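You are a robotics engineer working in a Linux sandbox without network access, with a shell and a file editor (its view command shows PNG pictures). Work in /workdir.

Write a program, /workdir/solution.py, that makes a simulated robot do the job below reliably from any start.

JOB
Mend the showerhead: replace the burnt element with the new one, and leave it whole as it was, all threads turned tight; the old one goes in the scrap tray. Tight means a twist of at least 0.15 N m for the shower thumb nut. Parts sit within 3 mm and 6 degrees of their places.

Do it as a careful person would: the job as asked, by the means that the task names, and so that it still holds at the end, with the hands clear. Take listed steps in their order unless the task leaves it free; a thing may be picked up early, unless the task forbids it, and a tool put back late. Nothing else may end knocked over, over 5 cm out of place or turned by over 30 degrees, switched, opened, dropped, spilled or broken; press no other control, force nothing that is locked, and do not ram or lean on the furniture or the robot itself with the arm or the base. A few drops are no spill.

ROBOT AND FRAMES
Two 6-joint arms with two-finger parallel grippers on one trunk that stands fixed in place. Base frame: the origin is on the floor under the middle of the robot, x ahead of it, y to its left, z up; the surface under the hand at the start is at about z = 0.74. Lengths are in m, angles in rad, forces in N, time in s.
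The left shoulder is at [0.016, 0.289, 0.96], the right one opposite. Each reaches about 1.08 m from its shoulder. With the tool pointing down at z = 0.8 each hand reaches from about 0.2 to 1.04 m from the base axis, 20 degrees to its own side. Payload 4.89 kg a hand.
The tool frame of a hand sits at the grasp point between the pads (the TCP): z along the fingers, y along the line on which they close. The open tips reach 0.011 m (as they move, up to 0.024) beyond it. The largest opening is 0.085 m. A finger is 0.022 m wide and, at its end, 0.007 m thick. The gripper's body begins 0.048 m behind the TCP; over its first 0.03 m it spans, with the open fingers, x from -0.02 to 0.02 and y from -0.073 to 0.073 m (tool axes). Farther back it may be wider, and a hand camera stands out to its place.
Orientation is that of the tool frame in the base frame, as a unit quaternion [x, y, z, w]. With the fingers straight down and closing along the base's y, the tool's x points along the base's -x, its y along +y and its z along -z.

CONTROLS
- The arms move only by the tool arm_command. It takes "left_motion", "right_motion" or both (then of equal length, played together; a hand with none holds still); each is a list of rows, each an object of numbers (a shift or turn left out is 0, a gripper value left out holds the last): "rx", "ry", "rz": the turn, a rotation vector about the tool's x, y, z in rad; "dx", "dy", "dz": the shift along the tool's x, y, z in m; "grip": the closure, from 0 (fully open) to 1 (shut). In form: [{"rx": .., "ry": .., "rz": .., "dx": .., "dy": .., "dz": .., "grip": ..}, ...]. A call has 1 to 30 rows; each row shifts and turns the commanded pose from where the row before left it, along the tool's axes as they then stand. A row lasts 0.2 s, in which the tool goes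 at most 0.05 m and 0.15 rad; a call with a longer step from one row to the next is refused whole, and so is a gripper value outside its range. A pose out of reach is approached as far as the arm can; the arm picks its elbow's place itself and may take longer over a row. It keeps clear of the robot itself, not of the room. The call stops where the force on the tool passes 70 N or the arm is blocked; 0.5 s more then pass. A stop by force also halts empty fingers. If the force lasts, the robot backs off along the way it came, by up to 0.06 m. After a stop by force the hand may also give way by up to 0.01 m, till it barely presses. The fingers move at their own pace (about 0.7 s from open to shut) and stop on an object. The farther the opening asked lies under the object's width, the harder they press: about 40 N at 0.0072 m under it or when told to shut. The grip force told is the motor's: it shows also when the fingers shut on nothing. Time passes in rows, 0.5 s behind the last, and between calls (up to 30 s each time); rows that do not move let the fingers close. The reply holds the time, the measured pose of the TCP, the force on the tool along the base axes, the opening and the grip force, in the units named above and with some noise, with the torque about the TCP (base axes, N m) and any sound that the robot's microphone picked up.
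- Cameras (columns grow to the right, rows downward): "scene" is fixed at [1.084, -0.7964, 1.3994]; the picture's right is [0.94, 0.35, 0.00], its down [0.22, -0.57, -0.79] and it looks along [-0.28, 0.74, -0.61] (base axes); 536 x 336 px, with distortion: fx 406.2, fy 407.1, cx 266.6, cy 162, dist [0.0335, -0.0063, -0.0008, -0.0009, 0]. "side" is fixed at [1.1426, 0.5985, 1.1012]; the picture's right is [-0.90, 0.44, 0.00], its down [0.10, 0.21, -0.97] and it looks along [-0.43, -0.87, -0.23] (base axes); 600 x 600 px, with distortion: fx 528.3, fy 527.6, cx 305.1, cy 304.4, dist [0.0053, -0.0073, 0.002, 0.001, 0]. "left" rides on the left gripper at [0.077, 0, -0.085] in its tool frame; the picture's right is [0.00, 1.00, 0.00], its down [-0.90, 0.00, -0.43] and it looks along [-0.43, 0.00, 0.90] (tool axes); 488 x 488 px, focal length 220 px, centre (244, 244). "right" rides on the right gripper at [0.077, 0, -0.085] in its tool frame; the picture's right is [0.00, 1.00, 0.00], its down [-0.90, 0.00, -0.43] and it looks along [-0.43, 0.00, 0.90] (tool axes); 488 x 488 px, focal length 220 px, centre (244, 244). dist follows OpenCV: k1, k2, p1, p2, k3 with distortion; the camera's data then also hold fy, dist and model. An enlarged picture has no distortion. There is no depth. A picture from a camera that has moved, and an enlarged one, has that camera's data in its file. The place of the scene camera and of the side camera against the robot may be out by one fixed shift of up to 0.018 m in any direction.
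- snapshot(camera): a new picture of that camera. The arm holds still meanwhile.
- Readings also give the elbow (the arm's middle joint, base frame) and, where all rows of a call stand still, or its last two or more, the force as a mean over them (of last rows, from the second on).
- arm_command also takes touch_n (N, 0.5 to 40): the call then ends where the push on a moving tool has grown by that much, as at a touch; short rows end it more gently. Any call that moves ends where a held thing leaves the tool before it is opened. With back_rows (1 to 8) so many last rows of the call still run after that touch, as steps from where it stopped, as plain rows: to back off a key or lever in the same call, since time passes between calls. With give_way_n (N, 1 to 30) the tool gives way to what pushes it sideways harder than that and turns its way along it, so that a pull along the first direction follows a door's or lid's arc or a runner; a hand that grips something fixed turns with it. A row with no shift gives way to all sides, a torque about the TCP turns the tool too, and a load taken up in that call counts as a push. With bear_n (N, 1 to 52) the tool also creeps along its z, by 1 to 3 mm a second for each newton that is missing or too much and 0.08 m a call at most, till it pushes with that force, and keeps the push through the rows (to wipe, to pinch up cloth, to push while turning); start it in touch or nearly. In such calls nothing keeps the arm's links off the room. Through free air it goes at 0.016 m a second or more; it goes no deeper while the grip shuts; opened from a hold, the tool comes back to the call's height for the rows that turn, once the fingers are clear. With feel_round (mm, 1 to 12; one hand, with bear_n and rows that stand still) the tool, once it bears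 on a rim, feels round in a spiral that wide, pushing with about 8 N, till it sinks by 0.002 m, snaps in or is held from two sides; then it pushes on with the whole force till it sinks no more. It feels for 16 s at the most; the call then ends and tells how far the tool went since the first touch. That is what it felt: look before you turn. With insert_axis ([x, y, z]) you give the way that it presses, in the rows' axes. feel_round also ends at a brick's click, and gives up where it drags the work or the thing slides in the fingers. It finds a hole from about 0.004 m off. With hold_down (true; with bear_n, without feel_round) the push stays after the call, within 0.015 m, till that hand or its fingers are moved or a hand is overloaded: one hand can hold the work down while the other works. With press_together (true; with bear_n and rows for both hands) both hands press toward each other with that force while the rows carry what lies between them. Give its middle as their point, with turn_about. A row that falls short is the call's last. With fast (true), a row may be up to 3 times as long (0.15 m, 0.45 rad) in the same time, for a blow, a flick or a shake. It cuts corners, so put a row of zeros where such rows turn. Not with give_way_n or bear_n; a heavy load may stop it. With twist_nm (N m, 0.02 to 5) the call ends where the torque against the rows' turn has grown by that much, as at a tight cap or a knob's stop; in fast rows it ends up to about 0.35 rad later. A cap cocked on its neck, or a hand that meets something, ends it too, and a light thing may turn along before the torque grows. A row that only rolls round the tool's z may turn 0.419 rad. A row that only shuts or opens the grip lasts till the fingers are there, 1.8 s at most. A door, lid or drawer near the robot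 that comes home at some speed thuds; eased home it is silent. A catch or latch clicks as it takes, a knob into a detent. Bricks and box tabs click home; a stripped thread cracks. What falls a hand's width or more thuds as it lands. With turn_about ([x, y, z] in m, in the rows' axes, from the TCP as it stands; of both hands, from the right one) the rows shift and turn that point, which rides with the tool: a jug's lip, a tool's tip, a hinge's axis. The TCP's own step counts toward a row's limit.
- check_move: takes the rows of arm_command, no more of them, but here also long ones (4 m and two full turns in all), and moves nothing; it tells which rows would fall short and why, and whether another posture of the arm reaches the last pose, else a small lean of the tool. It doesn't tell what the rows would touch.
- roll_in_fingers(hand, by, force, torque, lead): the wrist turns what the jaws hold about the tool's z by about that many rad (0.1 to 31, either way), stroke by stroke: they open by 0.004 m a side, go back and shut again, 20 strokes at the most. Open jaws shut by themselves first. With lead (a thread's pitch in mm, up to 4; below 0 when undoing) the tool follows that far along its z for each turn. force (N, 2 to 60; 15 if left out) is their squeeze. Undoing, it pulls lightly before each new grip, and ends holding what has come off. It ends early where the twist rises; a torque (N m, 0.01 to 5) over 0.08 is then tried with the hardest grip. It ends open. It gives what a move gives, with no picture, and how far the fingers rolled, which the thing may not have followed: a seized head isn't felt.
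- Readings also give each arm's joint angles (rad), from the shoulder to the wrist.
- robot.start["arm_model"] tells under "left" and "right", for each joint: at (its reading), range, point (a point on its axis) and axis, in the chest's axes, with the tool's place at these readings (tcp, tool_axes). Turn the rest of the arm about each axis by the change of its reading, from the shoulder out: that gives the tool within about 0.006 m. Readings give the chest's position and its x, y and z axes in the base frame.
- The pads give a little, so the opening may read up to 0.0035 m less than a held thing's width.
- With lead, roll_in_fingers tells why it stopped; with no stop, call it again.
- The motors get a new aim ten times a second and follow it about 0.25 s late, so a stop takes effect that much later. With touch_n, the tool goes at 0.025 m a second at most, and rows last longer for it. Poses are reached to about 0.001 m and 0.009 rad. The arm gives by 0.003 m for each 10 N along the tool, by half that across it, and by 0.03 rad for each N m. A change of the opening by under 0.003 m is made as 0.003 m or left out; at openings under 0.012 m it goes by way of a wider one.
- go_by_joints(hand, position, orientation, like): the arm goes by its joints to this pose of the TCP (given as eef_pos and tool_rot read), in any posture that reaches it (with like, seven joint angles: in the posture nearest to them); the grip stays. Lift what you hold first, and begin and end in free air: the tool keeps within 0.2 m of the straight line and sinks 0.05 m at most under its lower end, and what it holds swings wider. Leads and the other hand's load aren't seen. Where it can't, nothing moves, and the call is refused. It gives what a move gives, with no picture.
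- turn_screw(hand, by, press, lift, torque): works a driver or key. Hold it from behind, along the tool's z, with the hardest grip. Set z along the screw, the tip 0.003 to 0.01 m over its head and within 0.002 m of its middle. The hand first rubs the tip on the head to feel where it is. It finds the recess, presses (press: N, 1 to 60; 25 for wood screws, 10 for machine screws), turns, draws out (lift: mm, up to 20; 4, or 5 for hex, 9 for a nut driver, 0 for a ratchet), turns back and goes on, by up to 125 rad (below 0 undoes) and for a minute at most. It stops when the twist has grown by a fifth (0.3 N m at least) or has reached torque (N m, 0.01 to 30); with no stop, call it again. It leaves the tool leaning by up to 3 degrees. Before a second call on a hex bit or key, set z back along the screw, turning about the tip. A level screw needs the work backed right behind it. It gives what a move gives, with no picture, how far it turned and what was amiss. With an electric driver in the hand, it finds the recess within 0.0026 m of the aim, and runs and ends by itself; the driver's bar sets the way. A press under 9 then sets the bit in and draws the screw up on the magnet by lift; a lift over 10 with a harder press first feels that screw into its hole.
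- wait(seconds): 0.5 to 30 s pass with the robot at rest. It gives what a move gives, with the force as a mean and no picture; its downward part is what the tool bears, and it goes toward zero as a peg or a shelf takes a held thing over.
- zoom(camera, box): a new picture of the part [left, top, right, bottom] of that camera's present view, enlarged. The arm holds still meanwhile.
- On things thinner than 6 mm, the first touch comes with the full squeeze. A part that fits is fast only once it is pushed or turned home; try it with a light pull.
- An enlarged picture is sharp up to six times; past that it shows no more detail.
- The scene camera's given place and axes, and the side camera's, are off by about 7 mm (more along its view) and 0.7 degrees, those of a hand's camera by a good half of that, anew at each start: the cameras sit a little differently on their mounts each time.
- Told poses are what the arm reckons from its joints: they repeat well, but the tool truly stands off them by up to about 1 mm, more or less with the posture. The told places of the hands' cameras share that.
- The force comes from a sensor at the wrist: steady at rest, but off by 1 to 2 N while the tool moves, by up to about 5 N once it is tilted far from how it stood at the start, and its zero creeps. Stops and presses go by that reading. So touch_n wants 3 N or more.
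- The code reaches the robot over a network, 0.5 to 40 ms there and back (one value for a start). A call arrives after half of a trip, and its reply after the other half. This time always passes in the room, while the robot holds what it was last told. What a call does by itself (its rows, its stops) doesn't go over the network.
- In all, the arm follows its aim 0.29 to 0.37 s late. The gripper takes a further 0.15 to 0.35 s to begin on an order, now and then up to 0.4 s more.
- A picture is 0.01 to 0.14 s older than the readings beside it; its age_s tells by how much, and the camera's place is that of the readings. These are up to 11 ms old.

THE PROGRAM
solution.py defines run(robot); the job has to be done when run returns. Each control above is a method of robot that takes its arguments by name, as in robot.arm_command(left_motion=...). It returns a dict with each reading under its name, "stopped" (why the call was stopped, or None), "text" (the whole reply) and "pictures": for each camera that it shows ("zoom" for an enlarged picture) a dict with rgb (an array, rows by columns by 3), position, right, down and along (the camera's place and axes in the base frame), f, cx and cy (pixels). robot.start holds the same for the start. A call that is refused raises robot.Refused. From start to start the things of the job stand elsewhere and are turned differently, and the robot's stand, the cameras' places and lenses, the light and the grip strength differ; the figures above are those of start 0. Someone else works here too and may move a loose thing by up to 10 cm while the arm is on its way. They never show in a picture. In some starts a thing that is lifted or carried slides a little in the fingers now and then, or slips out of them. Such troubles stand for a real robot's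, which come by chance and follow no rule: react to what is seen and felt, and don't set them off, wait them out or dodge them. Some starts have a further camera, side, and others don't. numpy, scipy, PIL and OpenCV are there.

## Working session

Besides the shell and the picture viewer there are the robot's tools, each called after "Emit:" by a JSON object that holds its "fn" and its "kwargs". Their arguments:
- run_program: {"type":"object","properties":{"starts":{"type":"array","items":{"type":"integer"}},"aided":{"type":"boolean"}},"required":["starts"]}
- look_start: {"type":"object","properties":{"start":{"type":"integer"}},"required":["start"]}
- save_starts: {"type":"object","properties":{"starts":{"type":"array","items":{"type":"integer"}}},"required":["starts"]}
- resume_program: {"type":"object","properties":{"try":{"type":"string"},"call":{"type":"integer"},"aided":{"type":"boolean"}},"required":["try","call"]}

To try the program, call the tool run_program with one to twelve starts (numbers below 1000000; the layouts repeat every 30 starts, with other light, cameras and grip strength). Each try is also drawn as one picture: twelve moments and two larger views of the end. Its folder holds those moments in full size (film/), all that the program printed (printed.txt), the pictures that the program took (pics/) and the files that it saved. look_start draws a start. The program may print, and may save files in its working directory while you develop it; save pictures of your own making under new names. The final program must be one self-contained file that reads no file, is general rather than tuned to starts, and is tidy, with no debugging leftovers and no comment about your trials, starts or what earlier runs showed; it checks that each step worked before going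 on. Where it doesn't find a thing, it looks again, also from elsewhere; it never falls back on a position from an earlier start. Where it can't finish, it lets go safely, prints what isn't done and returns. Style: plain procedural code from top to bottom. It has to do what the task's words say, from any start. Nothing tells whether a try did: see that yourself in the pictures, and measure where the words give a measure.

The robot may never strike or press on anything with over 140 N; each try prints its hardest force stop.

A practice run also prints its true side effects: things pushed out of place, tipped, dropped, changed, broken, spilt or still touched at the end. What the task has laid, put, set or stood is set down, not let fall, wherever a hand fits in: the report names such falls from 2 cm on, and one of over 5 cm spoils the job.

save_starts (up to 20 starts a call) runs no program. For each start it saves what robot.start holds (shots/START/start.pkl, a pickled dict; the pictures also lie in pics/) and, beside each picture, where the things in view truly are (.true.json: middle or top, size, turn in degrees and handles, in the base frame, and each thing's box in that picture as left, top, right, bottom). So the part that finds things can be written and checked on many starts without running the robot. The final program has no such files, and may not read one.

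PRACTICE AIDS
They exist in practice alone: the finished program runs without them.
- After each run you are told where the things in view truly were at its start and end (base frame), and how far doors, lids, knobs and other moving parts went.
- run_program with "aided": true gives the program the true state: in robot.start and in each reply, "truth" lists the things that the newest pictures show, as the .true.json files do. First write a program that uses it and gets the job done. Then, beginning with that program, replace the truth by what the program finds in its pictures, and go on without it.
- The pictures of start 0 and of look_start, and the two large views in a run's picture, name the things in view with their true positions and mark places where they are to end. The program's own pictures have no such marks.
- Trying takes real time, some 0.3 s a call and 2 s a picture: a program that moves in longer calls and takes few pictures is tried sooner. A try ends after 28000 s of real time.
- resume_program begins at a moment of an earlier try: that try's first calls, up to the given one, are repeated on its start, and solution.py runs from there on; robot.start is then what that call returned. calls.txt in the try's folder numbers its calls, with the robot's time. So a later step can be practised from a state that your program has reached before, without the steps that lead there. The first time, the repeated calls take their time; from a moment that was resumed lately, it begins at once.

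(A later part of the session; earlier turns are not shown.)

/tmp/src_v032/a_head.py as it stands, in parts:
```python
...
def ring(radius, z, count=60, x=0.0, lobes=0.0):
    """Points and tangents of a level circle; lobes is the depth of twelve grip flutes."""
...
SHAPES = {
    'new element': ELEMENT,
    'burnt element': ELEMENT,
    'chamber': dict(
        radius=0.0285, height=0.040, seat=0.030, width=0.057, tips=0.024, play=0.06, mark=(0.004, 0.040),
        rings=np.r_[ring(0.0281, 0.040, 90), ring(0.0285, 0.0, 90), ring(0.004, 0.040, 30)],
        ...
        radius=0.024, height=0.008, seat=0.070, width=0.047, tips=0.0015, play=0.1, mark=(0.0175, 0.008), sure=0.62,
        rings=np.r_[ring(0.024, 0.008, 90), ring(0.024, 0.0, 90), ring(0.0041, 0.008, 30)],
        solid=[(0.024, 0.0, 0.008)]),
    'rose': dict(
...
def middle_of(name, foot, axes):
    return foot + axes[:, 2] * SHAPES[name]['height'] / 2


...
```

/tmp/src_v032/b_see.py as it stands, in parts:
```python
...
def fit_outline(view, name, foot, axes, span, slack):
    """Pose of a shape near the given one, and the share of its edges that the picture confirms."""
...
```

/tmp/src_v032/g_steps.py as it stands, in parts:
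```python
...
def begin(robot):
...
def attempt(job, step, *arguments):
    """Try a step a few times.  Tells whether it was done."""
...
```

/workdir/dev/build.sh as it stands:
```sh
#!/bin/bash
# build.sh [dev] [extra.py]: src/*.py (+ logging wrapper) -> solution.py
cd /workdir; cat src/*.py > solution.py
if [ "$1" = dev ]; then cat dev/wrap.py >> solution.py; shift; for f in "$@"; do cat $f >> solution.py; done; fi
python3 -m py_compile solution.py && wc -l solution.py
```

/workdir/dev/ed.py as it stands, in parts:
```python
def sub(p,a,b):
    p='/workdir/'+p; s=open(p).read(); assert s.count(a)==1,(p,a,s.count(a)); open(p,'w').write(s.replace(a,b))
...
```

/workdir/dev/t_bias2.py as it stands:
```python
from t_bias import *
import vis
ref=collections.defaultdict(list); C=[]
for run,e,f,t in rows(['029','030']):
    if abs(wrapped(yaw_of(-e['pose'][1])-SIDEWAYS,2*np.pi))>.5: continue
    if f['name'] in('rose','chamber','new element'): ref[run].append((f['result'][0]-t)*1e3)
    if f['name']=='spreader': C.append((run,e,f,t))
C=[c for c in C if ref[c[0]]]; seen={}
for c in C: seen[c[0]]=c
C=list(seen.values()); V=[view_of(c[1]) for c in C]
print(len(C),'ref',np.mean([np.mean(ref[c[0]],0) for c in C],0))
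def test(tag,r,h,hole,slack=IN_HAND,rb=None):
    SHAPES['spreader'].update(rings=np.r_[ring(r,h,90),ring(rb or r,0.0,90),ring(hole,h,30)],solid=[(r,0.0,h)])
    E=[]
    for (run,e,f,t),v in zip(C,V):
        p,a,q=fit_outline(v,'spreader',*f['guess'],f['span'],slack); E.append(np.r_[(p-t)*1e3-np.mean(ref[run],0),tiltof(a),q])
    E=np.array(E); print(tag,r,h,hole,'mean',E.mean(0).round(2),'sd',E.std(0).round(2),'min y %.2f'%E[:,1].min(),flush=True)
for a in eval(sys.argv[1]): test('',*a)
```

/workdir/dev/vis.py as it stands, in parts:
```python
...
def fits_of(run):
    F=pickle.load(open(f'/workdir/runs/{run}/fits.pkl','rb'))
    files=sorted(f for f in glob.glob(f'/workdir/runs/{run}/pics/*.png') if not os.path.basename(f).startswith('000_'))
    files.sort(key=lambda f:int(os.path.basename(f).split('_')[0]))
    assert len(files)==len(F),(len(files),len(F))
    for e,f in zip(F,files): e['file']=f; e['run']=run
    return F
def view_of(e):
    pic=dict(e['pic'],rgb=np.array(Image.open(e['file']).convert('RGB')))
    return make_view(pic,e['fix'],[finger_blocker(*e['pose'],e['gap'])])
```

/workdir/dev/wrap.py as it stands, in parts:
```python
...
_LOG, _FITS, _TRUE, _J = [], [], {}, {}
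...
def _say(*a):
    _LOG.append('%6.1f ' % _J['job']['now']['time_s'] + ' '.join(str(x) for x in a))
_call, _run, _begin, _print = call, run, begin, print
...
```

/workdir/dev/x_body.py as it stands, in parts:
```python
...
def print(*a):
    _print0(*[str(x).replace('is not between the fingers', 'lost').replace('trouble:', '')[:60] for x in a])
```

```bash
cd /workdir && export PYTHONPATH=$PYTHONPATH:/workdir:/workdir/dev && python3 - <<'E'
from ed import *
sub('src/a_head.py',"""        rings=np.r_[ring(0.024, 0.008, 90), ring(0.024, 0.0, 90), ring(0.0041, 0.008, 30)],
        solid=[(0.024, 0.0, 0.008)]),""","""        rings=np.r_[ring(0.0238, 0.008, 90), ring(0.0238, 0.0, 90), ring(0.0041, 0.008, 30)],
        solid=[(0.0238, 0.0, 0.008)]),""")
E
cat > dev/t_sp.py <<'E'
from vis import *
out=[]
for tag in sys.argv[1:]:
  for run in [r.split('/')[-1] for r in sorted(glob.glob('/workdir/runs/%s*'%tag))]:
    for e in fits_of(run):
        for f in e['fits']:
            if f['name']=='spreader' and f['slack'][0]>.01:
                v=view_of(e); p,a,q=fit_outline(v,'spreader',*f['guess'],f['span'],f['slack'])
                t=e['truth'].get('water spreader'); good=bool(t) and t['tilt'] in(0,180) and np.linalg.norm(middle_of('spreader',p,a)-t['centre'])<.003
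                out.append((f['result'][2],q,np.linalg.norm(p-f['result'][0])*1e3,good))
out=np.array(out); g=out[:,3]>0
print('true',g.sum(),'old q mean %.3f min %.2f'%(out[g,0].mean(),out[g,0].min()),'new q mean %.3f min %.2f'%(out[g,1].mean(),out[g,1].min()),'shift max %.2f'%out[g,2].max())
print('others',out[~g,:2].round(2).tolist())
E
(python3 dev/t_sp.py 029 > /tmp/b1.txt & python3 dev/t_sp.py 030 > /tmp/b2.txt; wait); cat /tmp/b1.txt /tmp/b2.txt; python3 dev/t_283.py | tail -4
```

```text
true 49 old q mean 0.929 min 0.85 new q mean 0.872 min 0.76 shift max 0.30
others [[0.01, 0.01]]
true 48 old q mean 0.916 min 0.81 new q mean 0.863 min 0.66 shift max 0.29
others [[0.26, 0.26], [0.11, 0.12], [0.11, 0.1], [0.26, 0.22], [0.19, 0.2], [0.16, 0.17], [0.2, 0.18], [0.17, 0.17], [0.12, 0.14], [0.2, 0.19], [0.23, 0.21], [0.09, 0.11], [0.24, 0.25], [0.18, 0.17], [0.17, 0.2], [0.25, 0.26], [0.28, 0.25], [0.25, 0.24], [0.25, 0.27], [0.22, 0.27], [0.14, 0.15], [0.3, 0.29], [0.22, 0.22], [0.18, 0.19], [0.2, 0.26], [0.24, 0.24], [0.16, 0.18], [0.25, 0.23], [0.04, 0.04], [0.17, 0.16], [0.27, 0.25], [0.04, 0.04], [0.26, 0.25]]
379 tcp [ 855.4918 -302.0986  901.8983] foot [ 855.7329 -301.4112  880.5751] in hand [ 0.66    0.2839 21.3249] tilt 1.0 q 0.85
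383 tcp [ 855.6446 -224.5766  901.3918] foot [ 855.7699 -223.9274  880.0859] in hand [ 0.6183  0.1741 21.306 ] tilt 1.5 q 0.79
437 tcp [ 855.514  -302.7351  901.6143] foot [ 855.7091 -303.2362  880.3888] in hand [-0.4423  0.2755 21.226 ] tilt 1.2 q 0.85
441 tcp [ 855.6568 -222.8131  901.6078] foot [ 855.7806 -223.0082  880.9944] in hand [-0.1417  0.1999 20.6115] tilt 0.6 q 0.75
```

```bash
cd /workdir && export PYTHONPATH=$PYTHONPATH:/workdir:/workdir/dev && cp /tmp/src_v032/a_head.py src/a_head.py && python3 - <<'E'
s=open('dev/t_bias2.py').read()
s=s.replace("def test(","""S=[]
for tag in ('029','030'):
  for run in [r.split('/')[-1] for r in sorted(glob.glob('/workdir/runs/%s*'%tag))]:
    for e in fits_of(run):
        for f in e['fits']:
            if f['name']=='spreader' and f['slack'][0]>.01 and f['result'][2]>.7: S.append((view_of(e),f))
def test(""")
s=s.replace("    E=np.array(E);","    Q=np.array([fit_outline(v,'spreader',f['result'][0],f['result'][1],.004,f['slack'])[2] for v,f in S]); tag='stand q %.3f min %.2f |'%(Q.mean(),Q.min())\n    E=np.array(E);")
open('dev/t_bias2.py','w').write(s)
E
(python3 dev/t_bias2.py "[(.024,.008,.0041),(.024,.0077,.0042),(.0239,.008,.0042),(.0239,.0078,.0042),(.024,.008,.0043)]" > /tmp/b1.txt &  python3 dev/t_bias2.py "[(.024,.008,.0042,IN_HAND,.0237),(.0238,.008,.0042,IN_HAND,.024),(.0239,.008,.0042,np.array([.005,.005,.0006,.1,.1,.3])),(.024,.0075,.0042),(.024,.008,.0041,np.array([.005,.005,.003,.01,.01,.3]))]" > /tmp/b2.txt; wait); cat /tmp/b1.txt /tmp/b2.txt
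```

```text
23 ref [-0.0363 -0.2177  0.0485]
stand q 0.921 min 0.80 | 0.024 0.008 0.0041 mean [ 0.13 -0.53 -0.6   1.19  0.85] sd [0.42 0.5  0.8  0.24 0.03] min y -1.44
stand q 0.890 min 0.80 | 0.024 0.0077 0.0042 mean [ 0.1  -0.3  -0.06  1.08  0.84] sd [0.41 0.44 0.68 0.46 0.03] min y -1.06
stand q 0.900 min 0.78 | 0.0239 0.008 0.0042 mean [ 0.1  -0.16 -0.08  1.17  0.83] sd [0.41 0.45 0.67 0.26 0.04] min y -1.26
stand q 0.896 min 0.75 | 0.0239 0.0078 0.0042 mean [ 0.1  -0.07  0.17  1.11  0.84] sd [0.41 0.41 0.62 0.39 0.04] min y -0.94
stand q 0.894 min 0.79 | 0.024 0.008 0.0043 mean [ 0.08 -0.37 -0.37  1.14  0.84] sd [0.41 0.41 0.69 0.29 0.03] min y -1.37
23 ref [-0.0363 -0.2177  0.0485]
stand q 0.888 min 0.76 | 0.024 0.008 0.0042 mean [0.09 0.25 0.24 0.89 0.84] sd [0.41 0.37 0.62 0.76 0.03] min y -0.55
stand q 0.882 min 0.71 | 0.0238 0.008 0.0042 mean [ 0.07 -0.35 -0.16  0.66  0.85] sd [0.4  0.29 0.39 0.11 0.04] min y -0.92
stand q 0.900 min 0.78 | 0.0239 0.008 0.0042 mean [ 0.12 -0.4  -0.41  1.14  0.83] sd [0.41 0.41 0.66 0.23 0.04] min y -1.22
stand q 0.887 min 0.78 | 0.024 0.0075 0.0042 mean [ 0.09 -0.17  0.26  0.93  0.84] sd [0.41 0.38 0.62 0.56 0.03] min y -0.77
stand q 0.921 min 0.80 | 0.024 0.008 0.0041 mean [ 0.15 -0.53 -0.61  1.08  0.84] sd [0.4  0.41 0.67 0.34 0.03] min y -1.32
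```

```bash
cd /workdir && cat > dev/x_spreader.py <<'E'


# ================= experiment: fit the spreader several times, with two edge models in turn
def _model(r, hole):
    SHAPES['spreader'].update(rings=np.r_[ring(r, 0.008, 90), ring(r, 0.0, 90), ring(hole, 0.008, 30)], solid=[(r, 0.0, 0.008)])
_lower, _onto = lower, lower_onto_rod
def lower(job, *a, **k):
    _J['lowers'] = _J.get('lowers', 0) + 1
    return _lower(job, *a, **k)
def lower_onto_rod(job, name):
    _J['lowers'] = 0; s, c = _TRUE.get('water spreader'), _TRUE.get('heating chamber')
    try: _onto(job, name)
    finally: _J['res'].append('%s%d' % (_J['tag'], _J['lowers']))
def print(*a):
    _say('##', *a)
    if not str(a[0]).startswith('done'): _J['res'].append('!' + str(a[1])[13:24])
def _run(robot):
    job = begin(robot); _J['res'] = []
    steps = [(calibrate,), (find_tray,), (find_loose, 'new element')] + [(take_off, n) for n in ('nut', 'washer', 'rose')]
    if all(attempt(job, *s) for s in steps):
        for k in range(6):
            if job['now']['time_s'] > 640: break
            _J['tag'] = 'AB'[k % 2]; _model(*[(0.024, 0.0041), (0.0239, 0.0042)][k % 2])
            if not (attempt(job, take_off, 'spreader') and attempt(job, put_on, 'spreader')): break
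    _print(*_J['res'])
E
dev/build.sh dev dev/x_spreader.py
```

```text
1557 solution.py
```

Emit:
{"fn": "run_program", "kwargs": {"starts": [283,201,210,216,231,274,275,273,277,281], "aided": true}}

```text
start 283: the program ran to its end; ended at 670 s after 491 calls; force stops 0; side effects: none; picture: runs/035_start283/film.png
truly, at the start (base frame, m): showerhead body middle [0.862, -0.187, 0.802], turned 79.0 degrees; new element middle [0.704, -0.278, 0.764], turned 43.0 degrees; spray rose middle [0.855, -0.224, 0.814], turned 79.0 degrees; red sealing washer middle [0.855, -0.224, 0.848], turned 79.0 degrees; shower thumb nut middle [0.855, -0.224, 0.859], turned 79.0 degrees; shower scrap top [0.747, 0.099, 0.752], turned 91.0 degrees; showerhead leaflet middle [0.548, -0.209, 0.873], turned 91.0 degrees; scrap tray middle [0.747, 0.099, 0.759], turned 91.0 degrees; repair board middle [0.835, -0.19, 0.744], turned 91.0 degrees
truly, at the end (base frame, m): showerhead body middle [0.862, -0.187, 0.802], turned 80.0 degrees; new element middle [0.705, -0.278, 0.764], turned 43.0 degrees; heating chamber middle [0.855, -0.223, 0.798], turned 80.0 degrees; water spreader middle [0.855, -0.223, 0.822], turned 75.0 degrees; spray rose middle [0.816, -0.407, 0.78], turned 80.0 degrees; red sealing washer middle [0.718, -0.204, 0.75], turned 78.0 degrees; shower thumb nut middle [0.746, -0.519, 0.756], turned -51.0 degrees; shower scrap top [0.747, 0.099, 0.752], turned 91.0 degrees; repair board middle [0.835, -0.19, 0.744], turned 91.0 degrees; showerhead leaflet middle [0.548, -0.209, 0.873], turned 91.0 degrees; scrap tray middle [0.747, 0.099, 0.759], turned 91.0 degrees
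!is not betw A1 B1 A1 B1 A5 B1
end at 669.8 calls 491

start 201: the program ran to its end; ended at 612 s after 446 calls; force stops 0; side effects: none; picture: runs/035_start201/film.png
truly, at the start (base frame, m): showerhead body middle [0.859, -0.175, 0.802], turned 58.0 degrees; new element middle [0.825, -0.357, 0.764], turned -73.0 degrees; spray rose middle [0.839, -0.207, 0.814], turned 58.0 degrees; red sealing washer middle [0.839, -0.207, 0.848], turned 58.0 degrees; shower thumb nut middle [0.839, -0.207, 0.859], turned 58.0 degrees; shower scrap top [0.739, 0.115, 0.752], turned 90.0 degrees; showerhead leaflet middle [0.548, -0.175, 0.873], turned 90.0 degrees; scrap tray middle [0.739, 0.115, 0.759], turned 90.0 degrees
truly, at the end (base frame, m): showerhead body middle [0.859, -0.176, 0.802], turned 58.0 degrees; new element middle [0.825, -0.357, 0.764], turned -73.0 degrees; heating chamber middle [0.839, -0.207, 0.798], turned 58.0 degrees; water spreader middle [0.839, -0.206, 0.822], turned 64.0 degrees; spray rose middle [0.746, -0.043, 0.78], turned 58.0 degrees; red sealing washer middle [0.71, -0.276, 0.75], turned 65.0 degrees; shower thumb nut middle [0.738, -0.497, 0.756], turned -74.0 degrees; shower scrap top [0.739, 0.115, 0.752], turned 90.0 degrees; repair board middle [0.825, -0.174, 0.744], turned 90.0 degrees; showerhead leaflet middle [0.548, -0.175, 0.873], turned 90.0 degrees; scrap tray middle [0.739, 0.115, 0.759], turned 90.0 degrees
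A1 B1 A1 B1 A1 B1
end at 611.4 calls 446

start 210: the program ran to its end; ended at 646 s after 466 calls; force stops 0; side effects: none; picture: runs/035_start210/film.png
truly, at the start (base frame, m): showerhead body middle [0.86, -0.097, 0.802], turned 105.0 degrees; new element middle [0.822, -0.428, 0.764], turned 159.0 degrees; spray rose middle [0.869, -0.133, 0.814], turned 105.0 degrees; red sealing washer middle [0.869, -0.133, 0.848], turned 105.0 degrees; shower thumb nut middle [0.869, -0.133, 0.859], turned 105.0 degrees; shower scrap top [0.735, 0.09, 0.752], turned 90.0 degrees; showerhead leaflet middle [0.548, -0.112, 0.873], turned 90.0 degrees; repair board middle [0.82, -0.2, 0.744], turned 90.0 degrees; scrap tray middle [0.735, 0.09, 0.759], turned 90.0 degrees
truly, at the end (base frame, m): showerhead body middle [0.86, -0.097, 0.802], turned 105.0 degrees; new element middle [0.822, -0.428, 0.764], turned 159.0 degrees; heating chamber middle [0.87, -0.133, 0.798], turned 105.0 degrees; water spreader middle [0.869, -0.132, 0.822], turned 112.0 degrees; spray rose middle [0.748, -0.276, 0.78], turned 105.0 degrees; red sealing washer middle [0.836, -0.532, 0.75], turned 106.0 degrees; shower thumb nut middle [0.884, -0.368, 0.756], turned -32.0 degrees; shower scrap top [0.735, 0.09, 0.752], turned 90.0 degrees; repair board middle [0.82, -0.2, 0.744], turned 90.0 degrees; scrap tray middle [0.735, 0.09, 0.759], turned 90.0 degrees; showerhead leaflet middle [0.548, -0.112, 0.873], turned 90.0 degrees
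A1 B1 A1 B1 A1 B1
end at 646.1 calls 466

start 216: the program ran to its end; ended at 696 s after 506 calls; force stops 0; side effects: none; picture: runs/035_start216/film.png
truly, at the start (base frame, m): showerhead body middle [0.867, -0.078, 0.802], turned 114.0 degrees; new element middle [0.747, -0.158, 0.764], turned -106.0 degrees; spray rose middle [0.882, -0.112, 0.814], turned 114.0 degrees; red sealing washer middle [0.882, -0.112, 0.848], turned 114.0 degrees; shower thumb nut middle [0.882, -0.112, 0.859], turned 114.0 degrees; shower scrap top [0.693, 0.198, 0.752], turned 91.0 degrees; showerhead leaflet middle [0.5, -0.099, 0.873], turned 90.0 degrees; scrap tray middle [0.693, 0.198, 0.759], turned 91.0 degrees; repair board middle [0.784, -0.09, 0.744], turned 91.0 degrees
truly, at the end (base frame, m): showerhead body middle [0.851, -0.085, 0.802], turned 115.0 degrees; new element middle [0.747, -0.158, 0.764], turned -106.0 degrees; heating chamber middle [0.867, -0.119, 0.798], turned 115.0 degrees; water spreader middle [0.866, -0.119, 0.822], turned 110.0 degrees; spray rose middle [0.815, -0.3, 0.78], turned 114.0 degrees; red sealing washer middle [0.846, -0.411, 0.75], turned 114.0 degrees; shower thumb nut middle [0.7, -0.245, 0.756], turned -17.0 degrees; shower scrap top [0.693, 0.198, 0.752], turned 91.0 degrees; repair board middle [0.784, -0.09, 0.744], turned 91.0 degrees; showerhead leaflet middle [0.5, -0.099, 0.873], turned 90.0 degrees; scrap tray middle [0.693, 0.198, 0.759], turned 91.0 degrees
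A1 B1 !is not betw !is not betw A1 B1 A1 B1
end at 696.0 calls 506

start 231: the program ran to its end; ended at 660 s after 491 calls; force stops 0; side effects: none; picture: runs/035_start231/film.png
truly, at the start (base frame, m): showerhead body middle [0.859, -0.175, 0.802], turned 58.0 degrees; new element middle [0.825, -0.357, 0.764], turned -73.0 degrees; spray rose middle [0.839, -0.207, 0.814], turned 58.0 degrees; red sealing washer middle [0.839, -0.207, 0.848], turned 58.0 degrees; shower thumb nut middle [0.839, -0.207, 0.859], turned 58.0 degrees; shower scrap top [0.739, 0.115, 0.752], turned 90.0 degrees; showerhead leaflet middle [0.548, -0.175, 0.873], turned 90.0 degrees; scrap tray middle [0.739, 0.115, 0.759], turned 90.0 degrees
truly, at the end (base frame, m): showerhead body middle [0.859, -0.175, 0.802], turned 57.0 degrees; new element middle [0.825, -0.357, 0.764], turned -73.0 degrees; heating chamber middle [0.84, -0.206, 0.798], turned 57.0 degrees; water spreader middle [0.84, -0.205, 0.822], turned 62.0 degrees; spray rose middle [0.746, -0.043, 0.78], turned -30.0 degrees; red sealing washer middle [0.912, -0.35, 0.75], turned 66.0 degrees; shower thumb nut middle [0.736, -0.32, 0.756], turned -73.0 degrees; shower scrap top [0.739, 0.115, 0.752], turned 90.0 degrees; repair board middle [0.825, -0.174, 0.744], turned 90.0 degrees; showerhead leaflet middle [0.548, -0.175, 0.873], turned 90.0 degrees; scrap tray middle [0.739, 0.115, 0.759], turned 90.0 degrees
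!ot between  A1 B1 A1 B1 A4
end at 659.9 calls 491

start 274: the program ran to its end; ended at 620 s after 456 calls; force stops 0; side effects: none; picture: runs/035_start274/film.png
truly, at the start (base frame, m): showerhead body middle [0.73, -0.119, 0.802], turned 127.0 degrees; new element middle [0.737, -0.31, 0.764], turned -59.0 degrees; spray rose middle [0.753, -0.149, 0.814], turned 127.0 degrees; red sealing washer middle [0.753, -0.149, 0.848], turned 127.0 degrees; shower thumb nut middle [0.753, -0.149, 0.859], turned 127.0 degrees; shower scrap top [0.701, 0.144, 0.752], turned 89.0 degrees; showerhead leaflet middle [0.503, -0.15, 0.873], turned 90.0 degrees; scrap tray middle [0.701, 0.144, 0.759], turned 89.0 degrees; repair board middle [0.78, -0.148, 0.744], turned 89.0 degrees
truly, at the end (base frame, m): showerhead body middle [0.73, -0.119, 0.802], turned 128.0 degrees; new element middle [0.737, -0.31, 0.764], turned -59.0 degrees; heating chamber middle [0.753, -0.148, 0.798], turned 128.0 degrees; water spreader middle [0.753, -0.147, 0.822], turned 124.0 degrees; spray rose middle [0.824, -0.408, 0.78], turned 127.0 degrees; red sealing washer middle [0.796, 0.0, 0.75], turned 126.0 degrees; shower thumb nut middle [0.674, -0.266, 0.756], turned -10.0 degrees; shower scrap top [0.702, 0.144, 0.752], turned 89.0 degrees; repair board middle [0.78, -0.148, 0.744], turned 89.0 degrees; showerhead leaflet middle [0.503, -0.15, 0.873], turned 90.0 degrees; scrap tray middle [0.702, 0.144, 0.759], turned 89.0 degrees
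A1 B1 A1 B1 A5 B1
end at 620.0 calls 456

start 275: the program ran to its end; ended at 718 s after 510 calls; force stops 0; side effects: none; picture: runs/035_start275/film.png
truly, at the start (base frame, m): showerhead body middle [0.768, -0.226, 0.802], turned 117.0 degrees; new element middle [0.713, -0.387, 0.764], turned -58.0 degrees; spray rose middle [0.785, -0.259, 0.814], turned 117.0 degrees; red sealing washer middle [0.785, -0.259, 0.848], turned 117.0 degrees; shower thumb nut middle [0.785, -0.259, 0.859], turned 117.0 degrees; shower scrap top [0.737, 0.055, 0.752], turned 91.0 degrees; showerhead leaflet middle [0.547, -0.217, 0.873], turned 91.0 degrees; scrap tray middle [0.737, 0.055, 0.759], turned 91.0 degrees
truly, at the end (base frame, m): showerhead body middle [0.768, -0.225, 0.802], turned 118.0 degrees; new element middle [0.713, -0.387, 0.764], turned -58.0 degrees; heating chamber middle [0.785, -0.257, 0.798], turned 118.0 degrees; water spreader middle [0.785, -0.256, 0.822], turned 110.0 degrees; spray rose middle [0.824, -0.447, 0.78], turned 114.0 degrees; red sealing washer middle [0.904, -0.545, 0.75], turned 116.0 degrees; shower thumb nut middle [0.91, -0.357, 0.756], turned -10.0 degrees; shower scrap top [0.737, 0.055, 0.752], turned 91.0 degrees; repair board middle [0.824, -0.234, 0.744], turned 91.0 degrees; showerhead leaflet middle [0.547, -0.217, 0.873], turned 91.0 degrees; scrap tray middle [0.737, 0.055, 0.759], turned 91.0 degrees
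A5 B5 A5 B1 A5 !is not betw B1
end at 717.2 calls 510

start 273: the program ran to its end; ended at 613 s after 444 calls; force stops 0; side effects: none; picture: runs/035_start273/film.png
truly, at the start (base frame, m): showerhead body middle [0.863, -0.161, 0.802], turned 95.0 degrees; new element middle [0.754, -0.134, 0.764], turned -29.0 degrees; spray rose middle [0.866, -0.197, 0.814], turned 95.0 degrees; red sealing washer middle [0.866, -0.197, 0.848], turned 95.0 degrees; shower thumb nut middle [0.866, -0.197, 0.859], turned 95.0 degrees; shower scrap top [0.693, 0.203, 0.752], turned 90.0 degrees; showerhead leaflet middle [0.501, -0.085, 0.873], turned 89.0 degrees; scrap tray middle [0.693, 0.203, 0.759], turned 90.0 degrees
truly, at the end (base frame, m): showerhead body middle [0.863, -0.16, 0.802], turned 96.0 degrees; new element middle [0.754, -0.134, 0.764], turned -29.0 degrees; heating chamber middle [0.866, -0.197, 0.798], turned 96.0 degrees; water spreader middle [0.866, -0.197, 0.822], turned 98.0 degrees; spray rose middle [0.821, -0.38, 0.78], turned 96.0 degrees; red sealing washer middle [0.662, 0.026, 0.75], turned 96.0 degrees; shower thumb nut middle [0.696, -0.339, 0.756], turned -37.0 degrees; shower scrap top [0.693, 0.203, 0.752], turned 90.0 degrees; repair board middle [0.776, -0.087, 0.744], turned 90.0 degrees; showerhead leaflet middle [0.501, -0.085, 0.873], turned 89.0 degrees
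A1 B1 A1 B1 A1 B1
end at 612.6 calls 444

start 277: the program ran to its end; ended at 629 s after 451 calls; force stops 0; side effects: none; picture: runs/035_start277/film.png
truly, at the start (base frame, m): showerhead body middle [0.803, -0.143, 0.802], turned 107.0 degrees; new element middle [0.864, -0.402, 0.764], turned -154.0 degrees; spray rose middle [0.814, -0.178, 0.814], turned 107.0 degrees; red sealing washer middle [0.814, -0.178, 0.848], turned 107.0 degrees; shower thumb nut middle [0.814, -0.178, 0.859], turned 107.0 degrees; shower scrap top [0.739, 0.099, 0.752], turned 91.0 degrees; showerhead leaflet middle [0.553, -0.2, 0.873], turned 90.0 degrees; scrap tray middle [0.739, 0.099, 0.759], turned 91.0 degrees
truly, at the end (base frame, m): showerhead body middle [0.803, -0.143, 0.802], turned 108.0 degrees; new element middle [0.864, -0.402, 0.764], turned -154.0 degrees; heating chamber middle [0.814, -0.179, 0.798], turned 108.0 degrees; water spreader middle [0.814, -0.179, 0.822], turned 113.0 degrees; spray rose middle [0.77, -0.48, 0.78], turned 113.0 degrees; red sealing washer middle [0.718, -0.271, 0.75], turned 109.0 degrees; shower thumb nut middle [0.898, -0.502, 0.756], turned -16.0 degrees; shower scrap top [0.739, 0.099, 0.752], turned 91.0 degrees; repair board middle [0.828, -0.19, 0.744], turned 91.0 degrees; showerhead leaflet middle [0.553, -0.2, 0.873], turned 90.0 degrees; scrap tray middle [0.739, 0.099, 0.759], turned 91.0 degrees
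A1 B1 A1 B1 A1 B1
end at 628.9 calls 451

start 281: the program ran to its end; ended at 607 s after 447 calls; force stops 0; side effects: none; picture: runs/035_start281/film.png
truly, at the start (base frame, m): showerhead body middle [0.832, -0.113, 0.802], turned 95.0 degrees; new element middle [0.786, -0.303, 0.764], turned -17.0 degrees; spray rose middle [0.835, -0.149, 0.814], turned 95.0 degrees; red sealing washer middle [0.835, -0.149, 0.848], turned 95.0 degrees; shower thumb nut middle [0.835, -0.149, 0.859], turned 95.0 degrees; shower scrap top [0.688, 0.125, 0.752], turned 91.0 degrees; scrap tray middle [0.688, 0.125, 0.759], turned 91.0 degrees; showerhead leaflet middle [0.503, -0.15, 0.873], turned 90.0 degrees
truly, at the end (base frame, m): showerhead body middle [0.832, -0.113, 0.802], turned 95.0 degrees; new element middle [0.786, -0.303, 0.764], turned -17.0 degrees; heating chamber middle [0.836, -0.149, 0.798], turned 95.0 degrees; water spreader middle [0.836, -0.149, 0.822], turned 97.0 degrees; spray rose middle [0.836, -0.426, 0.78], turned 95.0 degrees; red sealing washer middle [0.712, -0.442, 0.75], turned 96.0 degrees; shower thumb nut middle [0.702, -0.349, 0.756], turned -41.0 degrees; shower scrap top [0.688, 0.125, 0.752], turned 91.0 degrees; repair board middle [0.78, -0.163, 0.744], turned 91.0 degrees; showerhead leaflet middle [0.503, -0.15, 0.873], turned 90.0 degrees; scrap tray middle [0.688, 0.125, 0.759], turned 91.0 degrees
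A1 B1 A1 B1 A1 B1
end at 606.3 calls 447
```

```bash
cd /workdir && export PYTHONPATH=$PYTHONPATH:/workdir:/workdir/dev && python3 - <<'E'
from ed import *
sub('src/a_head.py',"""        rings=np.r_[ring(0.024, 0.008, 90), ring(0.024, 0.0, 90), ring(0.0041, 0.008, 30)],
        solid=[(0.024, 0.0, 0.008)]),""","""        rings=np.r_[ring(0.0239, 0.008, 90), ring(0.0239, 0.0, 90), ring(0.0042, 0.008, 30)],
        solid=[(0.0239, 0.0, 0.008)]),""")
E
dev/build.sh && diff solution.py /tmp/solution_v032.py; cp solution.py /tmp/solution_v036.py; cp -r src /tmp/src_v036
```

```text
1468 solution.py
69,70c69,70
<         rings=np.r_[ring(0.0239, 0.008, 90), ring(0.0239, 0.0, 90), ring(0.0042, 0.008, 30)],
<         solid=[(0.0239, 0.0, 0.008)]),
---
>         rings=np.r_[ring(0.024, 0.008, 90), ring(0.024, 0.0, 90), ring(0.0041, 0.008, 30)],
>         solid=[(0.024, 0.0, 0.008)]),
```

Emit:
{"fn": "run_program", "kwargs": {"starts": [286,287,288,289,292,293,294,295,296,297,298,299], "aided": false}}

```text
start 286: the program ran to its end; ended at 742 s after 477 calls; force stops 0; side effects: none; picture: runs/036_start286/film.png
truly, at the start (base frame, m): showerhead body middle [0.882, -0.198, 0.802], turned 38.0 degrees; new element middle [0.707, -0.355, 0.764], turned -111.0 degrees; spray rose middle [0.853, -0.221, 0.814], turned 38.0 degrees; shower thumb nut middle [0.853, -0.221, 0.859], turned 38.0 degrees; shower scrap top [0.735, 0.09, 0.752], turned 90.0 degrees; showerhead leaflet middle [0.553, -0.2, 0.873], turned 90.0 degrees; scrap tray middle [0.735, 0.09, 0.759], turned 90.0 degrees
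truly, at the end (base frame, m): showerhead body middle [0.883, -0.198, 0.802], turned 37.0 degrees; new element middle [0.854, -0.221, 0.794], turned -143.0 degrees; spray rose middle [0.853, -0.22, 0.814], turned 37.0 degrees; shower thumb nut middle [0.853, -0.22, 0.859], turned 160.0 degrees; burnt element middle [0.736, 0.091, 0.768], turned 68.0 degrees; shower scrap top [0.736, 0.09, 0.752], turned 90.0 degrees; showerhead leaflet middle [0.553, -0.2, 0.873], turned 90.0 degrees
done: measure the showerhead
done: find the scrap tray
done: find the new element
done: take off the nut
done: take off the washer
done: take off the rose
done: take off the spreader
done: take off the chamber
done: take off the burnt element
done: fit the new element
done: fit the chamber
done: fit the spreader
done: fit the rose
done: fit the washer
done: fit the nut
done: tighten the nut
done: check that it is whole
done: scrap the burnt element

start 287: the program ran to its end; ended at 781 s after 499 calls; force stops 0; side effects: none; picture: runs/036_start287/film.png
truly, at the start (base frame, m): showerhead body middle [0.837, -0.239, 0.802], turned 35.0 degrees; new element middle [0.761, -0.404, 0.764], turned -89.0 degrees; spray rose middle [0.806, -0.26, 0.814], turned 35.0 degrees; red sealing washer middle [0.806, -0.26, 0.848], turned 35.0 degrees; shower thumb nut middle [0.806, -0.26, 0.859], turned 35.0 degrees; shower scrap top [0.687, 0.097, 0.752], turned 90.0 degrees; showerhead leaflet middle [0.503, -0.2, 0.873], turned 90.0 degrees; scrap tray middle [0.687, 0.097, 0.759], turned 90.0 degrees
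truly, at the end (base frame, m): showerhead body middle [0.839, -0.244, 0.802], turned 28.0 degrees; new element middle [0.807, -0.261, 0.794], turned -151.0 degrees; spray rose middle [0.806, -0.261, 0.814], turned 28.0 degrees; red sealing washer middle [0.806, -0.261, 0.848], turned 25.0 degrees; shower thumb nut middle [0.806, -0.261, 0.859], turned 169.0 degrees; burnt element middle [0.688, 0.099, 0.768], turned 67.0 degrees; shower scrap top [0.688, 0.097, 0.752], turned 90.0 degrees; showerhead leaflet middle [0.503, -0.2, 0.873], turned 90.0 degrees
done: measure the showerhead
done: find the scrap tray
done: find the new element
done: take off the nut
done: take off the washer
done: take off the rose
done: take off the spreader
done: take off the chamber
done: take off the burnt element
done: fit the new element
trouble: the chamber is not between the fingers
done: fit the chamber
done: fit the spreader
done: fit the rose
done: fit the washer
done: fit the nut
done: tighten the nut
done: check that it is whole
done: scrap the burnt element

start 288: the program ran to its end; ended at 744 s after 497 calls; force stops 0; side effects: none; picture: runs/036_start288/film.png
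truly, at the start (base frame, m): showerhead body middle [0.8, -0.145, 0.802], turned 126.0 degrees; new element middle [0.721, -0.31, 0.764], turned 90.0 degrees; spray rose middle [0.822, -0.175, 0.814], turned 126.0 degrees; red sealing washer middle [0.822, -0.175, 0.848], turned 126.0 degrees; shower thumb nut middle [0.822, -0.175, 0.859], turned 126.0 degrees; shower scrap top [0.694, 0.18, 0.752], turned 90.0 degrees; scrap tray middle [0.694, 0.18, 0.759], turned 90.0 degrees; showerhead leaflet middle [0.504, -0.148, 0.873], turned 88.0 degrees
truly, at the end (base frame, m): showerhead body middle [0.803, -0.145, 0.802], turned 124.0 degrees; new element middle [0.825, -0.177, 0.794], turned 123.0 degrees; spray rose middle [0.825, -0.176, 0.814], turned 124.0 degrees; red sealing washer middle [0.824, -0.175, 0.848], turned 115.0 degrees; shower thumb nut middle [0.824, -0.176, 0.859], turned -95.0 degrees; burnt element middle [0.695, 0.181, 0.768], turned 112.0 degrees; shower scrap top [0.695, 0.18, 0.752], turned 90.0 degrees; showerhead leaflet middle [0.504, -0.148, 0.873], turned 88.0 degrees
done: measure the showerhead
done: find the scrap tray
done: find the new element
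done: take off the nut
done: take off the washer
done: take off the rose
done: take off the spreader
done: take off the chamber
done: take off the burnt element
done: fit the new element
done: fit the chamber
done: fit the spreader
done: fit the rose
trouble: the washer is not between the fingers
done: fit the washer
done: fit the nut
done: tighten the nut
done: check that it is whole
done: scrap the burnt element

start 289: the program ran to its end; ended at 748 s after 485 calls; force stops 0; side effects: none; picture: runs/036_start289/film.png
truly, at the start (base frame, m): showerhead body middle [0.754, -0.12, 0.802], turned 68.0 degrees; new element middle [0.667, -0.271, 0.764], turned 71.0 degrees; spray rose middle [0.741, -0.154, 0.814], turned 68.0 degrees; red sealing washer middle [0.741, -0.154, 0.848], turned 68.0 degrees; shower thumb nut middle [0.741, -0.154, 0.859], turned 68.0 degrees; shower scrap top [0.692, 0.214, 0.752], turned 91.0 degrees; showerhead leaflet middle [0.503, -0.05, 0.873], turned 90.0 degrees; scrap tray middle [0.692, 0.214, 0.759], turned 91.0 degrees
truly, at the end (base frame, m): showerhead body middle [0.756, -0.12, 0.802], turned 68.0 degrees; new element middle [0.741, -0.154, 0.794], turned 66.0 degrees; spray rose middle [0.742, -0.154, 0.814], turned 67.0 degrees; red sealing washer middle [0.742, -0.154, 0.848], turned 66.0 degrees; shower thumb nut middle [0.742, -0.155, 0.859], turned -156.0 degrees; burnt element middle [0.694, 0.212, 0.768], turned 68.0 degrees; shower scrap top [0.692, 0.215, 0.752], turned 91.0 degrees
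done: measure the showerhead
done: find the scrap tray
done: find the new element
done: take off the nut
done: take off the washer
done: take off the rose
done: take off the spreader
done: take off the chamber
done: take off the burnt element
done: fit the new element
done: fit the chamber
done: fit the spreader
done: fit the rose
done: fit the washer
done: fit the nut
done: tighten the nut
done: check that it is whole
done: scrap the burnt element

start 292: the program ran to its end; ended at 730 s after 472 calls; force stops 0; side effects: none; picture: runs/036_start292/film.png
truly, at the start (base frame, m): showerhead body middle [0.818, -0.092, 0.802], turned 122.0 degrees; new element middle [0.718, -0.283, 0.764], turned -62.0 degrees; spray rose middle [0.837, -0.124, 0.814], turned 122.0 degrees; red sealing washer middle [0.837, -0.124, 0.848], turned 122.0 degrees; shower thumb nut middle [0.837, -0.124, 0.859], turned 122.0 degrees; shower scrap top [0.756, 0.09, 0.752], turned 89.0 degrees; showerhead leaflet middle [0.553, -0.2, 0.873], turned 90.0 degrees; scrap tray middle [0.756, 0.09, 0.759], turned 89.0 degrees
truly, at the end (base frame, m): showerhead body middle [0.819, -0.091, 0.802], turned 120.0 degrees; new element middle [0.837, -0.124, 0.794], turned -61.0 degrees; spray rose middle [0.837, -0.123, 0.814], turned 120.0 degrees; red sealing washer middle [0.838, -0.123, 0.848], turned 113.0 degrees; shower thumb nut middle [0.838, -0.123, 0.859], turned -100.0 degrees; burnt element middle [0.755, 0.092, 0.768], turned 113.0 degrees; shower scrap top [0.756, 0.091, 0.752], turned 89.0 degrees; showerhead leaflet middle [0.553, -0.2, 0.873], turned 90.0 degrees
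done: measure the showerhead
done: find the scrap tray
done: find the new element
done: take off the nut
done: take off the washer
done: take off the rose
done: take off the spreader
done: take off the chamber
done: take off the burnt element
done: fit the new element
done: fit the chamber
done: fit the spreader
done: fit the rose
done: fit the washer
done: fit the nut
done: tighten the nut
done: check that it is whole
done: scrap the burnt element

start 293: the program ran to its end; ended at 734 s after 481 calls; force stops 0; side effects: none; picture: runs/036_start293/film.png
truly, at the start (base frame, m): showerhead body middle [0.771, -0.208, 0.802], turned 53.0 degrees; new element middle [0.736, -0.417, 0.764], turned -151.0 degrees; spray rose middle [0.749, -0.238, 0.814], turned 53.0 degrees; red sealing washer middle [0.749, -0.238, 0.848], turned 53.0 degrees; shower thumb nut middle [0.749, -0.238, 0.859], turned 53.0 degrees; shower scrap top [0.738, 0.08, 0.752], turned 90.0 degrees; showerhead leaflet middle [0.553, -0.2, 0.873], turned 90.0 degrees
truly, at the end (base frame, m): showerhead body middle [0.772, -0.209, 0.802], turned 52.0 degrees; new element middle [0.749, -0.238, 0.794], turned -129.0 degrees; spray rose middle [0.749, -0.237, 0.814], turned 52.0 degrees; red sealing washer middle [0.749, -0.238, 0.848], turned 54.0 degrees; shower thumb nut middle [0.749, -0.238, 0.859], turned -168.0 degrees; burnt element middle [0.738, 0.081, 0.768], turned 67.0 degrees; shower scrap top [0.739, 0.081, 0.752], turned 90.0 degrees; showerhead leaflet middle [0.553, -0.2, 0.873], turned 90.0 degrees
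done: measure the showerhead
done: find the scrap tray
done: find the new element
done: take off the nut
done: take off the washer
done: take off the rose
done: take off the spreader
done: take off the chamber
done: take off the burnt element
done: fit the new element
done: fit the chamber
done: fit the spreader
done: fit the rose
done: fit the washer
done: fit the nut
done: tighten the nut
done: check that it is whole
done: scrap the burnt element

start 294: the program ran to its end; ended at 766 s after 474 calls; force stops 0; side effects: none; picture: runs/036_start294/film.png
truly, at the start (base frame, m): showerhead body middle [0.848, -0.145, 0.802], turned 61.0 degrees; new element middle [0.708, -0.088, 0.764], turned 89.0 degrees; spray rose middle [0.83, -0.178, 0.814], turned 61.0 degrees; red sealing washer middle [0.83, -0.178, 0.848], turned 61.0 degrees; shower thumb nut middle [0.83, -0.178, 0.859], turned 61.0 degrees; shower scrap top [0.695, 0.235, 0.752], turned 90.0 degrees; showerhead leaflet middle [0.501, -0.068, 0.873], turned 90.0 degrees; scrap tray middle [0.695, 0.235, 0.759], turned 90.0 degrees
truly, at the end (base frame, m): showerhead body middle [0.848, -0.146, 0.802], turned 59.0 degrees; new element middle [0.828, -0.178, 0.794], turned 59.0 degrees; spray rose middle [0.828, -0.178, 0.814], turned 65.0 degrees; red sealing washer middle [0.828, -0.178, 0.848], turned 65.0 degrees; shower thumb nut middle [0.828, -0.178, 0.859], turned -158.0 degrees; burnt element middle [0.697, 0.243, 0.768], turned 67.0 degrees; shower scrap top [0.696, 0.235, 0.752], turned 90.0 degrees
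done: measure the showerhead
done: find the scrap tray
done: find the new element
done: take off the nut
done: take off the washer
done: take off the rose
done: take off the spreader
done: take off the chamber
done: take off the burnt element
done: fit the new element
done: fit the chamber
done: fit the spreader
done: fit the rose
done: fit the washer
done: fit the nut
done: tighten the nut
done: check that it is whole
done: scrap the burnt element

start 295: the program ran to its end; ended at 741 s after 474 calls; force stops 0; side effects: none; picture: runs/036_start295/film.png
truly, at the start (base frame, m): showerhead body middle [0.834, -0.213, 0.802], turned 90.0 degrees; new element middle [0.738, -0.321, 0.764], turned -105.0 degrees; spray rose middle [0.834, -0.25, 0.814], turned 90.0 degrees; red sealing washer middle [0.834, -0.25, 0.848], turned 90.0 degrees; shower thumb nut middle [0.834, -0.25, 0.859], turned 90.0 degrees; shower scrap top [0.688, 0.064, 0.752], turned 92.0 degrees; scrap tray middle [0.688, 0.064, 0.759], turned 92.0 degrees; showerhead leaflet middle [0.503, -0.25, 0.873], turned 90.0 degrees; repair board middle [0.783, -0.223, 0.744], turned 92.0 degrees; red t-shirt middle [0.824, 0.308, 0.772], its own corners (two of the hem, then the upper outer ends) [[0.842, 0.316, 0.761], [0.821, 0.322, 0.741], [0.805, 0.247, 0.741], [0.8, 0.412, 0.747]], the middle of its top edge [0.761, 0.311, 0.741], 19% lying open
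truly, at the end (base frame, m): showerhead body middle [0.836, -0.214, 0.802], turned 90.0 degrees; new element middle [0.836, -0.25, 0.794], turned -91.0 degrees; spray rose middle [0.836, -0.25, 0.814], turned 90.0 degrees; red sealing washer middle [0.836, -0.25, 0.848], turned 90.0 degrees; shower thumb nut middle [0.836, -0.251, 0.859], turned -130.0 degrees; burnt element middle [0.688, 0.066, 0.768], turned 112.0 degrees; shower scrap top [0.688, 0.065, 0.752], turned 92.0 degrees; showerhead leaflet middle [0.503, -0.25, 0.873], turned 90.0 degrees
done: measure the showerhead
done: find the scrap tray
done: find the new element
done: take off the nut
done: take off the washer
done: take off the rose
done: take off the spreader
done: take off the chamber
done: take off the burnt element
done: fit the new element
done: fit the chamber
done: fit the spreader
done: fit the rose
done: fit the washer
done: fit the nut
done: tighten the nut
done: check that it is whole
done: scrap the burnt element

start 296: the program ran to its end; ended at 799 s after 502 calls; force stops 0; side effects: none; picture: runs/036_start296/film.png
truly, at the start (base frame, m): showerhead body middle [0.855, -0.083, 0.802], turned 125.0 degrees; new element middle [0.716, -0.221, 0.764], turned -118.0 degrees; spray rose middle [0.876, -0.113, 0.814], turned 125.0 degrees; red sealing washer middle [0.876, -0.113, 0.848], turned 125.0 degrees; shower thumb nut middle [0.876, -0.113, 0.859], turned 125.0 degrees; shower scrap top [0.694, 0.24, 0.752], turned 92.0 degrees; showerhead leaflet middle [0.503, -0.05, 0.873], turned 90.0 degrees; scrap tray middle [0.694, 0.24, 0.759], turned 92.0 degrees; repair board middle [0.787, -0.048, 0.744], turned 92.0 degrees
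truly, at the end (base frame, m): showerhead body middle [0.86, -0.081, 0.802], turned 118.0 degrees; new element middle [0.879, -0.114, 0.794], turned -61.0 degrees; spray rose middle [0.878, -0.114, 0.814], turned 118.0 degrees; red sealing washer middle [0.877, -0.114, 0.848], turned 114.0 degrees; shower thumb nut middle [0.878, -0.113, 0.859], turned -101.0 degrees; burnt element middle [0.69, 0.24, 0.768], turned 112.0 degrees; shower scrap top [0.694, 0.24, 0.752], turned 92.0 degrees
done: measure the showerhead
done: find the scrap tray
done: find the new element
done: take off the nut
done: take off the washer
done: take off the rose
done: take off the spreader
done: take off the chamber
done: take off the burnt element
done: fit the new element
trouble: the chamber is not between the fingers
done: fit the chamber
done: fit the spreader
done: fit the rose
done: fit the washer
done: fit the nut
done: tighten the nut
done: check that it is whole
done: scrap the burnt element

start 297: the program ran to its end; ended at 771 s after 515 calls; force stops 0; side effects: none; picture: runs/036_start297/film.png
truly, at the start (base frame, m): showerhead body middle [0.822, -0.097, 0.802], turned 74.0 degrees; new element middle [0.654, -0.246, 0.764], turned -121.0 degrees; spray rose middle [0.812, -0.132, 0.814], turned 74.0 degrees; red sealing washer middle [0.812, -0.132, 0.848], turned 74.0 degrees; shower thumb nut middle [0.812, -0.132, 0.859], turned 74.0 degrees; shower scrap top [0.692, 0.133, 0.752], turned 90.0 degrees; showerhead leaflet middle [0.503, -0.15, 0.873], turned 90.0 degrees; scrap tray middle [0.692, 0.133, 0.759], turned 90.0 degrees; repair board middle [0.776, -0.157, 0.744], turned 90.0 degrees
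truly, at the end (base frame, m): showerhead body middle [0.823, -0.098, 0.802], turned 72.0 degrees; new element middle [0.812, -0.134, 0.794], turned -109.0 degrees; spray rose middle [0.811, -0.133, 0.814], turned 72.0 degrees; red sealing washer middle [0.811, -0.133, 0.848], turned 67.0 degrees; shower thumb nut middle [0.811, -0.133, 0.859], turned -147.0 degrees; burnt element middle [0.692, 0.133, 0.768], turned 67.0 degrees; shower scrap top [0.692, 0.134, 0.752], turned 90.0 degrees; showerhead leaflet middle [0.503, -0.15, 0.873], turned 90.0 degrees
done: measure the showerhead
done: find the scrap tray
done: find the new element
done: take off the nut
done: take off the washer
done: take off the rose
done: take off the spreader
done: take off the chamber
done: take off the burnt element
trouble: the new element has tilted in the fingers
done: fit the new element
done: fit the chamber
done: fit the spreader
done: fit the rose
done: fit the washer
done: fit the nut
done: tighten the nut
done: check that it is whole
done: scrap the burnt element

start 298: the program ran to its end; ended at 732 s after 474 calls; force stops 0; side effects: none; picture: runs/036_start298/film.png
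truly, at the start (base frame, m): showerhead body middle [0.764, -0.181, 0.802], turned 72.0 degrees; new element middle [0.818, -0.344, 0.764], turned -130.0 degrees; spray rose middle [0.753, -0.216, 0.814], turned 72.0 degrees; red sealing washer middle [0.753, -0.216, 0.848], turned 72.0 degrees; shower thumb nut middle [0.753, -0.216, 0.859], turned 72.0 degrees; shower scrap top [0.742, 0.062, 0.752], turned 91.0 degrees; showerhead leaflet middle [0.553, -0.2, 0.873], turned 90.0 degrees; scrap tray middle [0.742, 0.062, 0.759], turned 91.0 degrees; repair board middle [0.83, -0.227, 0.744], turned 91.0 degrees
truly, at the end (base frame, m): showerhead body middle [0.765, -0.181, 0.802], turned 71.0 degrees; new element middle [0.754, -0.216, 0.794], turned -110.0 degrees; spray rose middle [0.754, -0.216, 0.814], turned 70.0 degrees; red sealing washer middle [0.753, -0.216, 0.848], turned 67.0 degrees; shower thumb nut middle [0.753, -0.216, 0.859], turned -153.0 degrees; burnt element middle [0.742, 0.063, 0.768], turned 68.0 degrees; shower scrap top [0.743, 0.063, 0.752], turned 91.0 degrees; showerhead leaflet middle [0.553, -0.2, 0.873], turned 90.0 degrees
done: measure the showerhead
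done: find the scrap tray
done: find the new element
done: take off the nut
done: take off the washer
done: take off the rose
done: take off the spreader
done: take off the chamber
done: take off the burnt element
done: fit the new element
done: fit the chamber
done: fit the spreader
done: fit the rose
done: fit the washer
done: fit the nut
done: tighten the nut
done: check that it is whole
done: scrap the burnt element

start 299: the program ran to its end; ended at 800 s after 517 calls; force stops 0; side effects: none; picture: runs/036_start299/film.png
truly, at the start (base frame, m): showerhead body middle [0.769, -0.149, 0.802], turned 71.0 degrees; new element middle [0.757, -0.311, 0.764], turned 80.0 degrees; spray rose middle [0.756, -0.184, 0.814], turned 71.0 degrees; red sealing washer middle [0.756, -0.184, 0.848], turned 71.0 degrees; shower thumb nut middle [0.756, -0.184, 0.859], turned 71.0 degrees; shower scrap top [0.746, 0.09, 0.752], turned 90.0 degrees; showerhead leaflet middle [0.554, -0.196, 0.873], turned 91.0 degrees; scrap tray middle [0.746, 0.09, 0.759], turned 90.0 degrees
truly, at the end (base frame, m): showerhead body middle [0.77, -0.151, 0.802], turned 72.0 degrees; new element middle [0.758, -0.187, 0.794], turned 72.0 degrees; spray rose middle [0.759, -0.187, 0.814], turned 70.0 degrees; red sealing washer middle [0.759, -0.186, 0.848], turned 69.0 degrees; shower thumb nut middle [0.758, -0.186, 0.859], turned -142.0 degrees; burnt element middle [0.747, 0.089, 0.768], turned 68.0 degrees; shower scrap top [0.747, 0.09, 0.752], turned 90.0 degrees; showerhead leaflet middle [0.554, -0.196, 0.873], turned 91.0 degrees
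done: measure the showerhead
done: find the scrap tray
done: find the new element
done: take off the nut
done: take off the washer
done: take off the rose
done: take off the spreader
done: take off the chamber
done: take off the burnt element
done: fit the new element
done: fit the chamber
done: fit the spreader
done: fit the rose
trouble: the washer is not between the fingers
done: fit the washer
done: fit the nut
done: tighten the nut
done: check that it is whole
trouble: the burnt element is not between the fingers
done: scrap the burnt element
```

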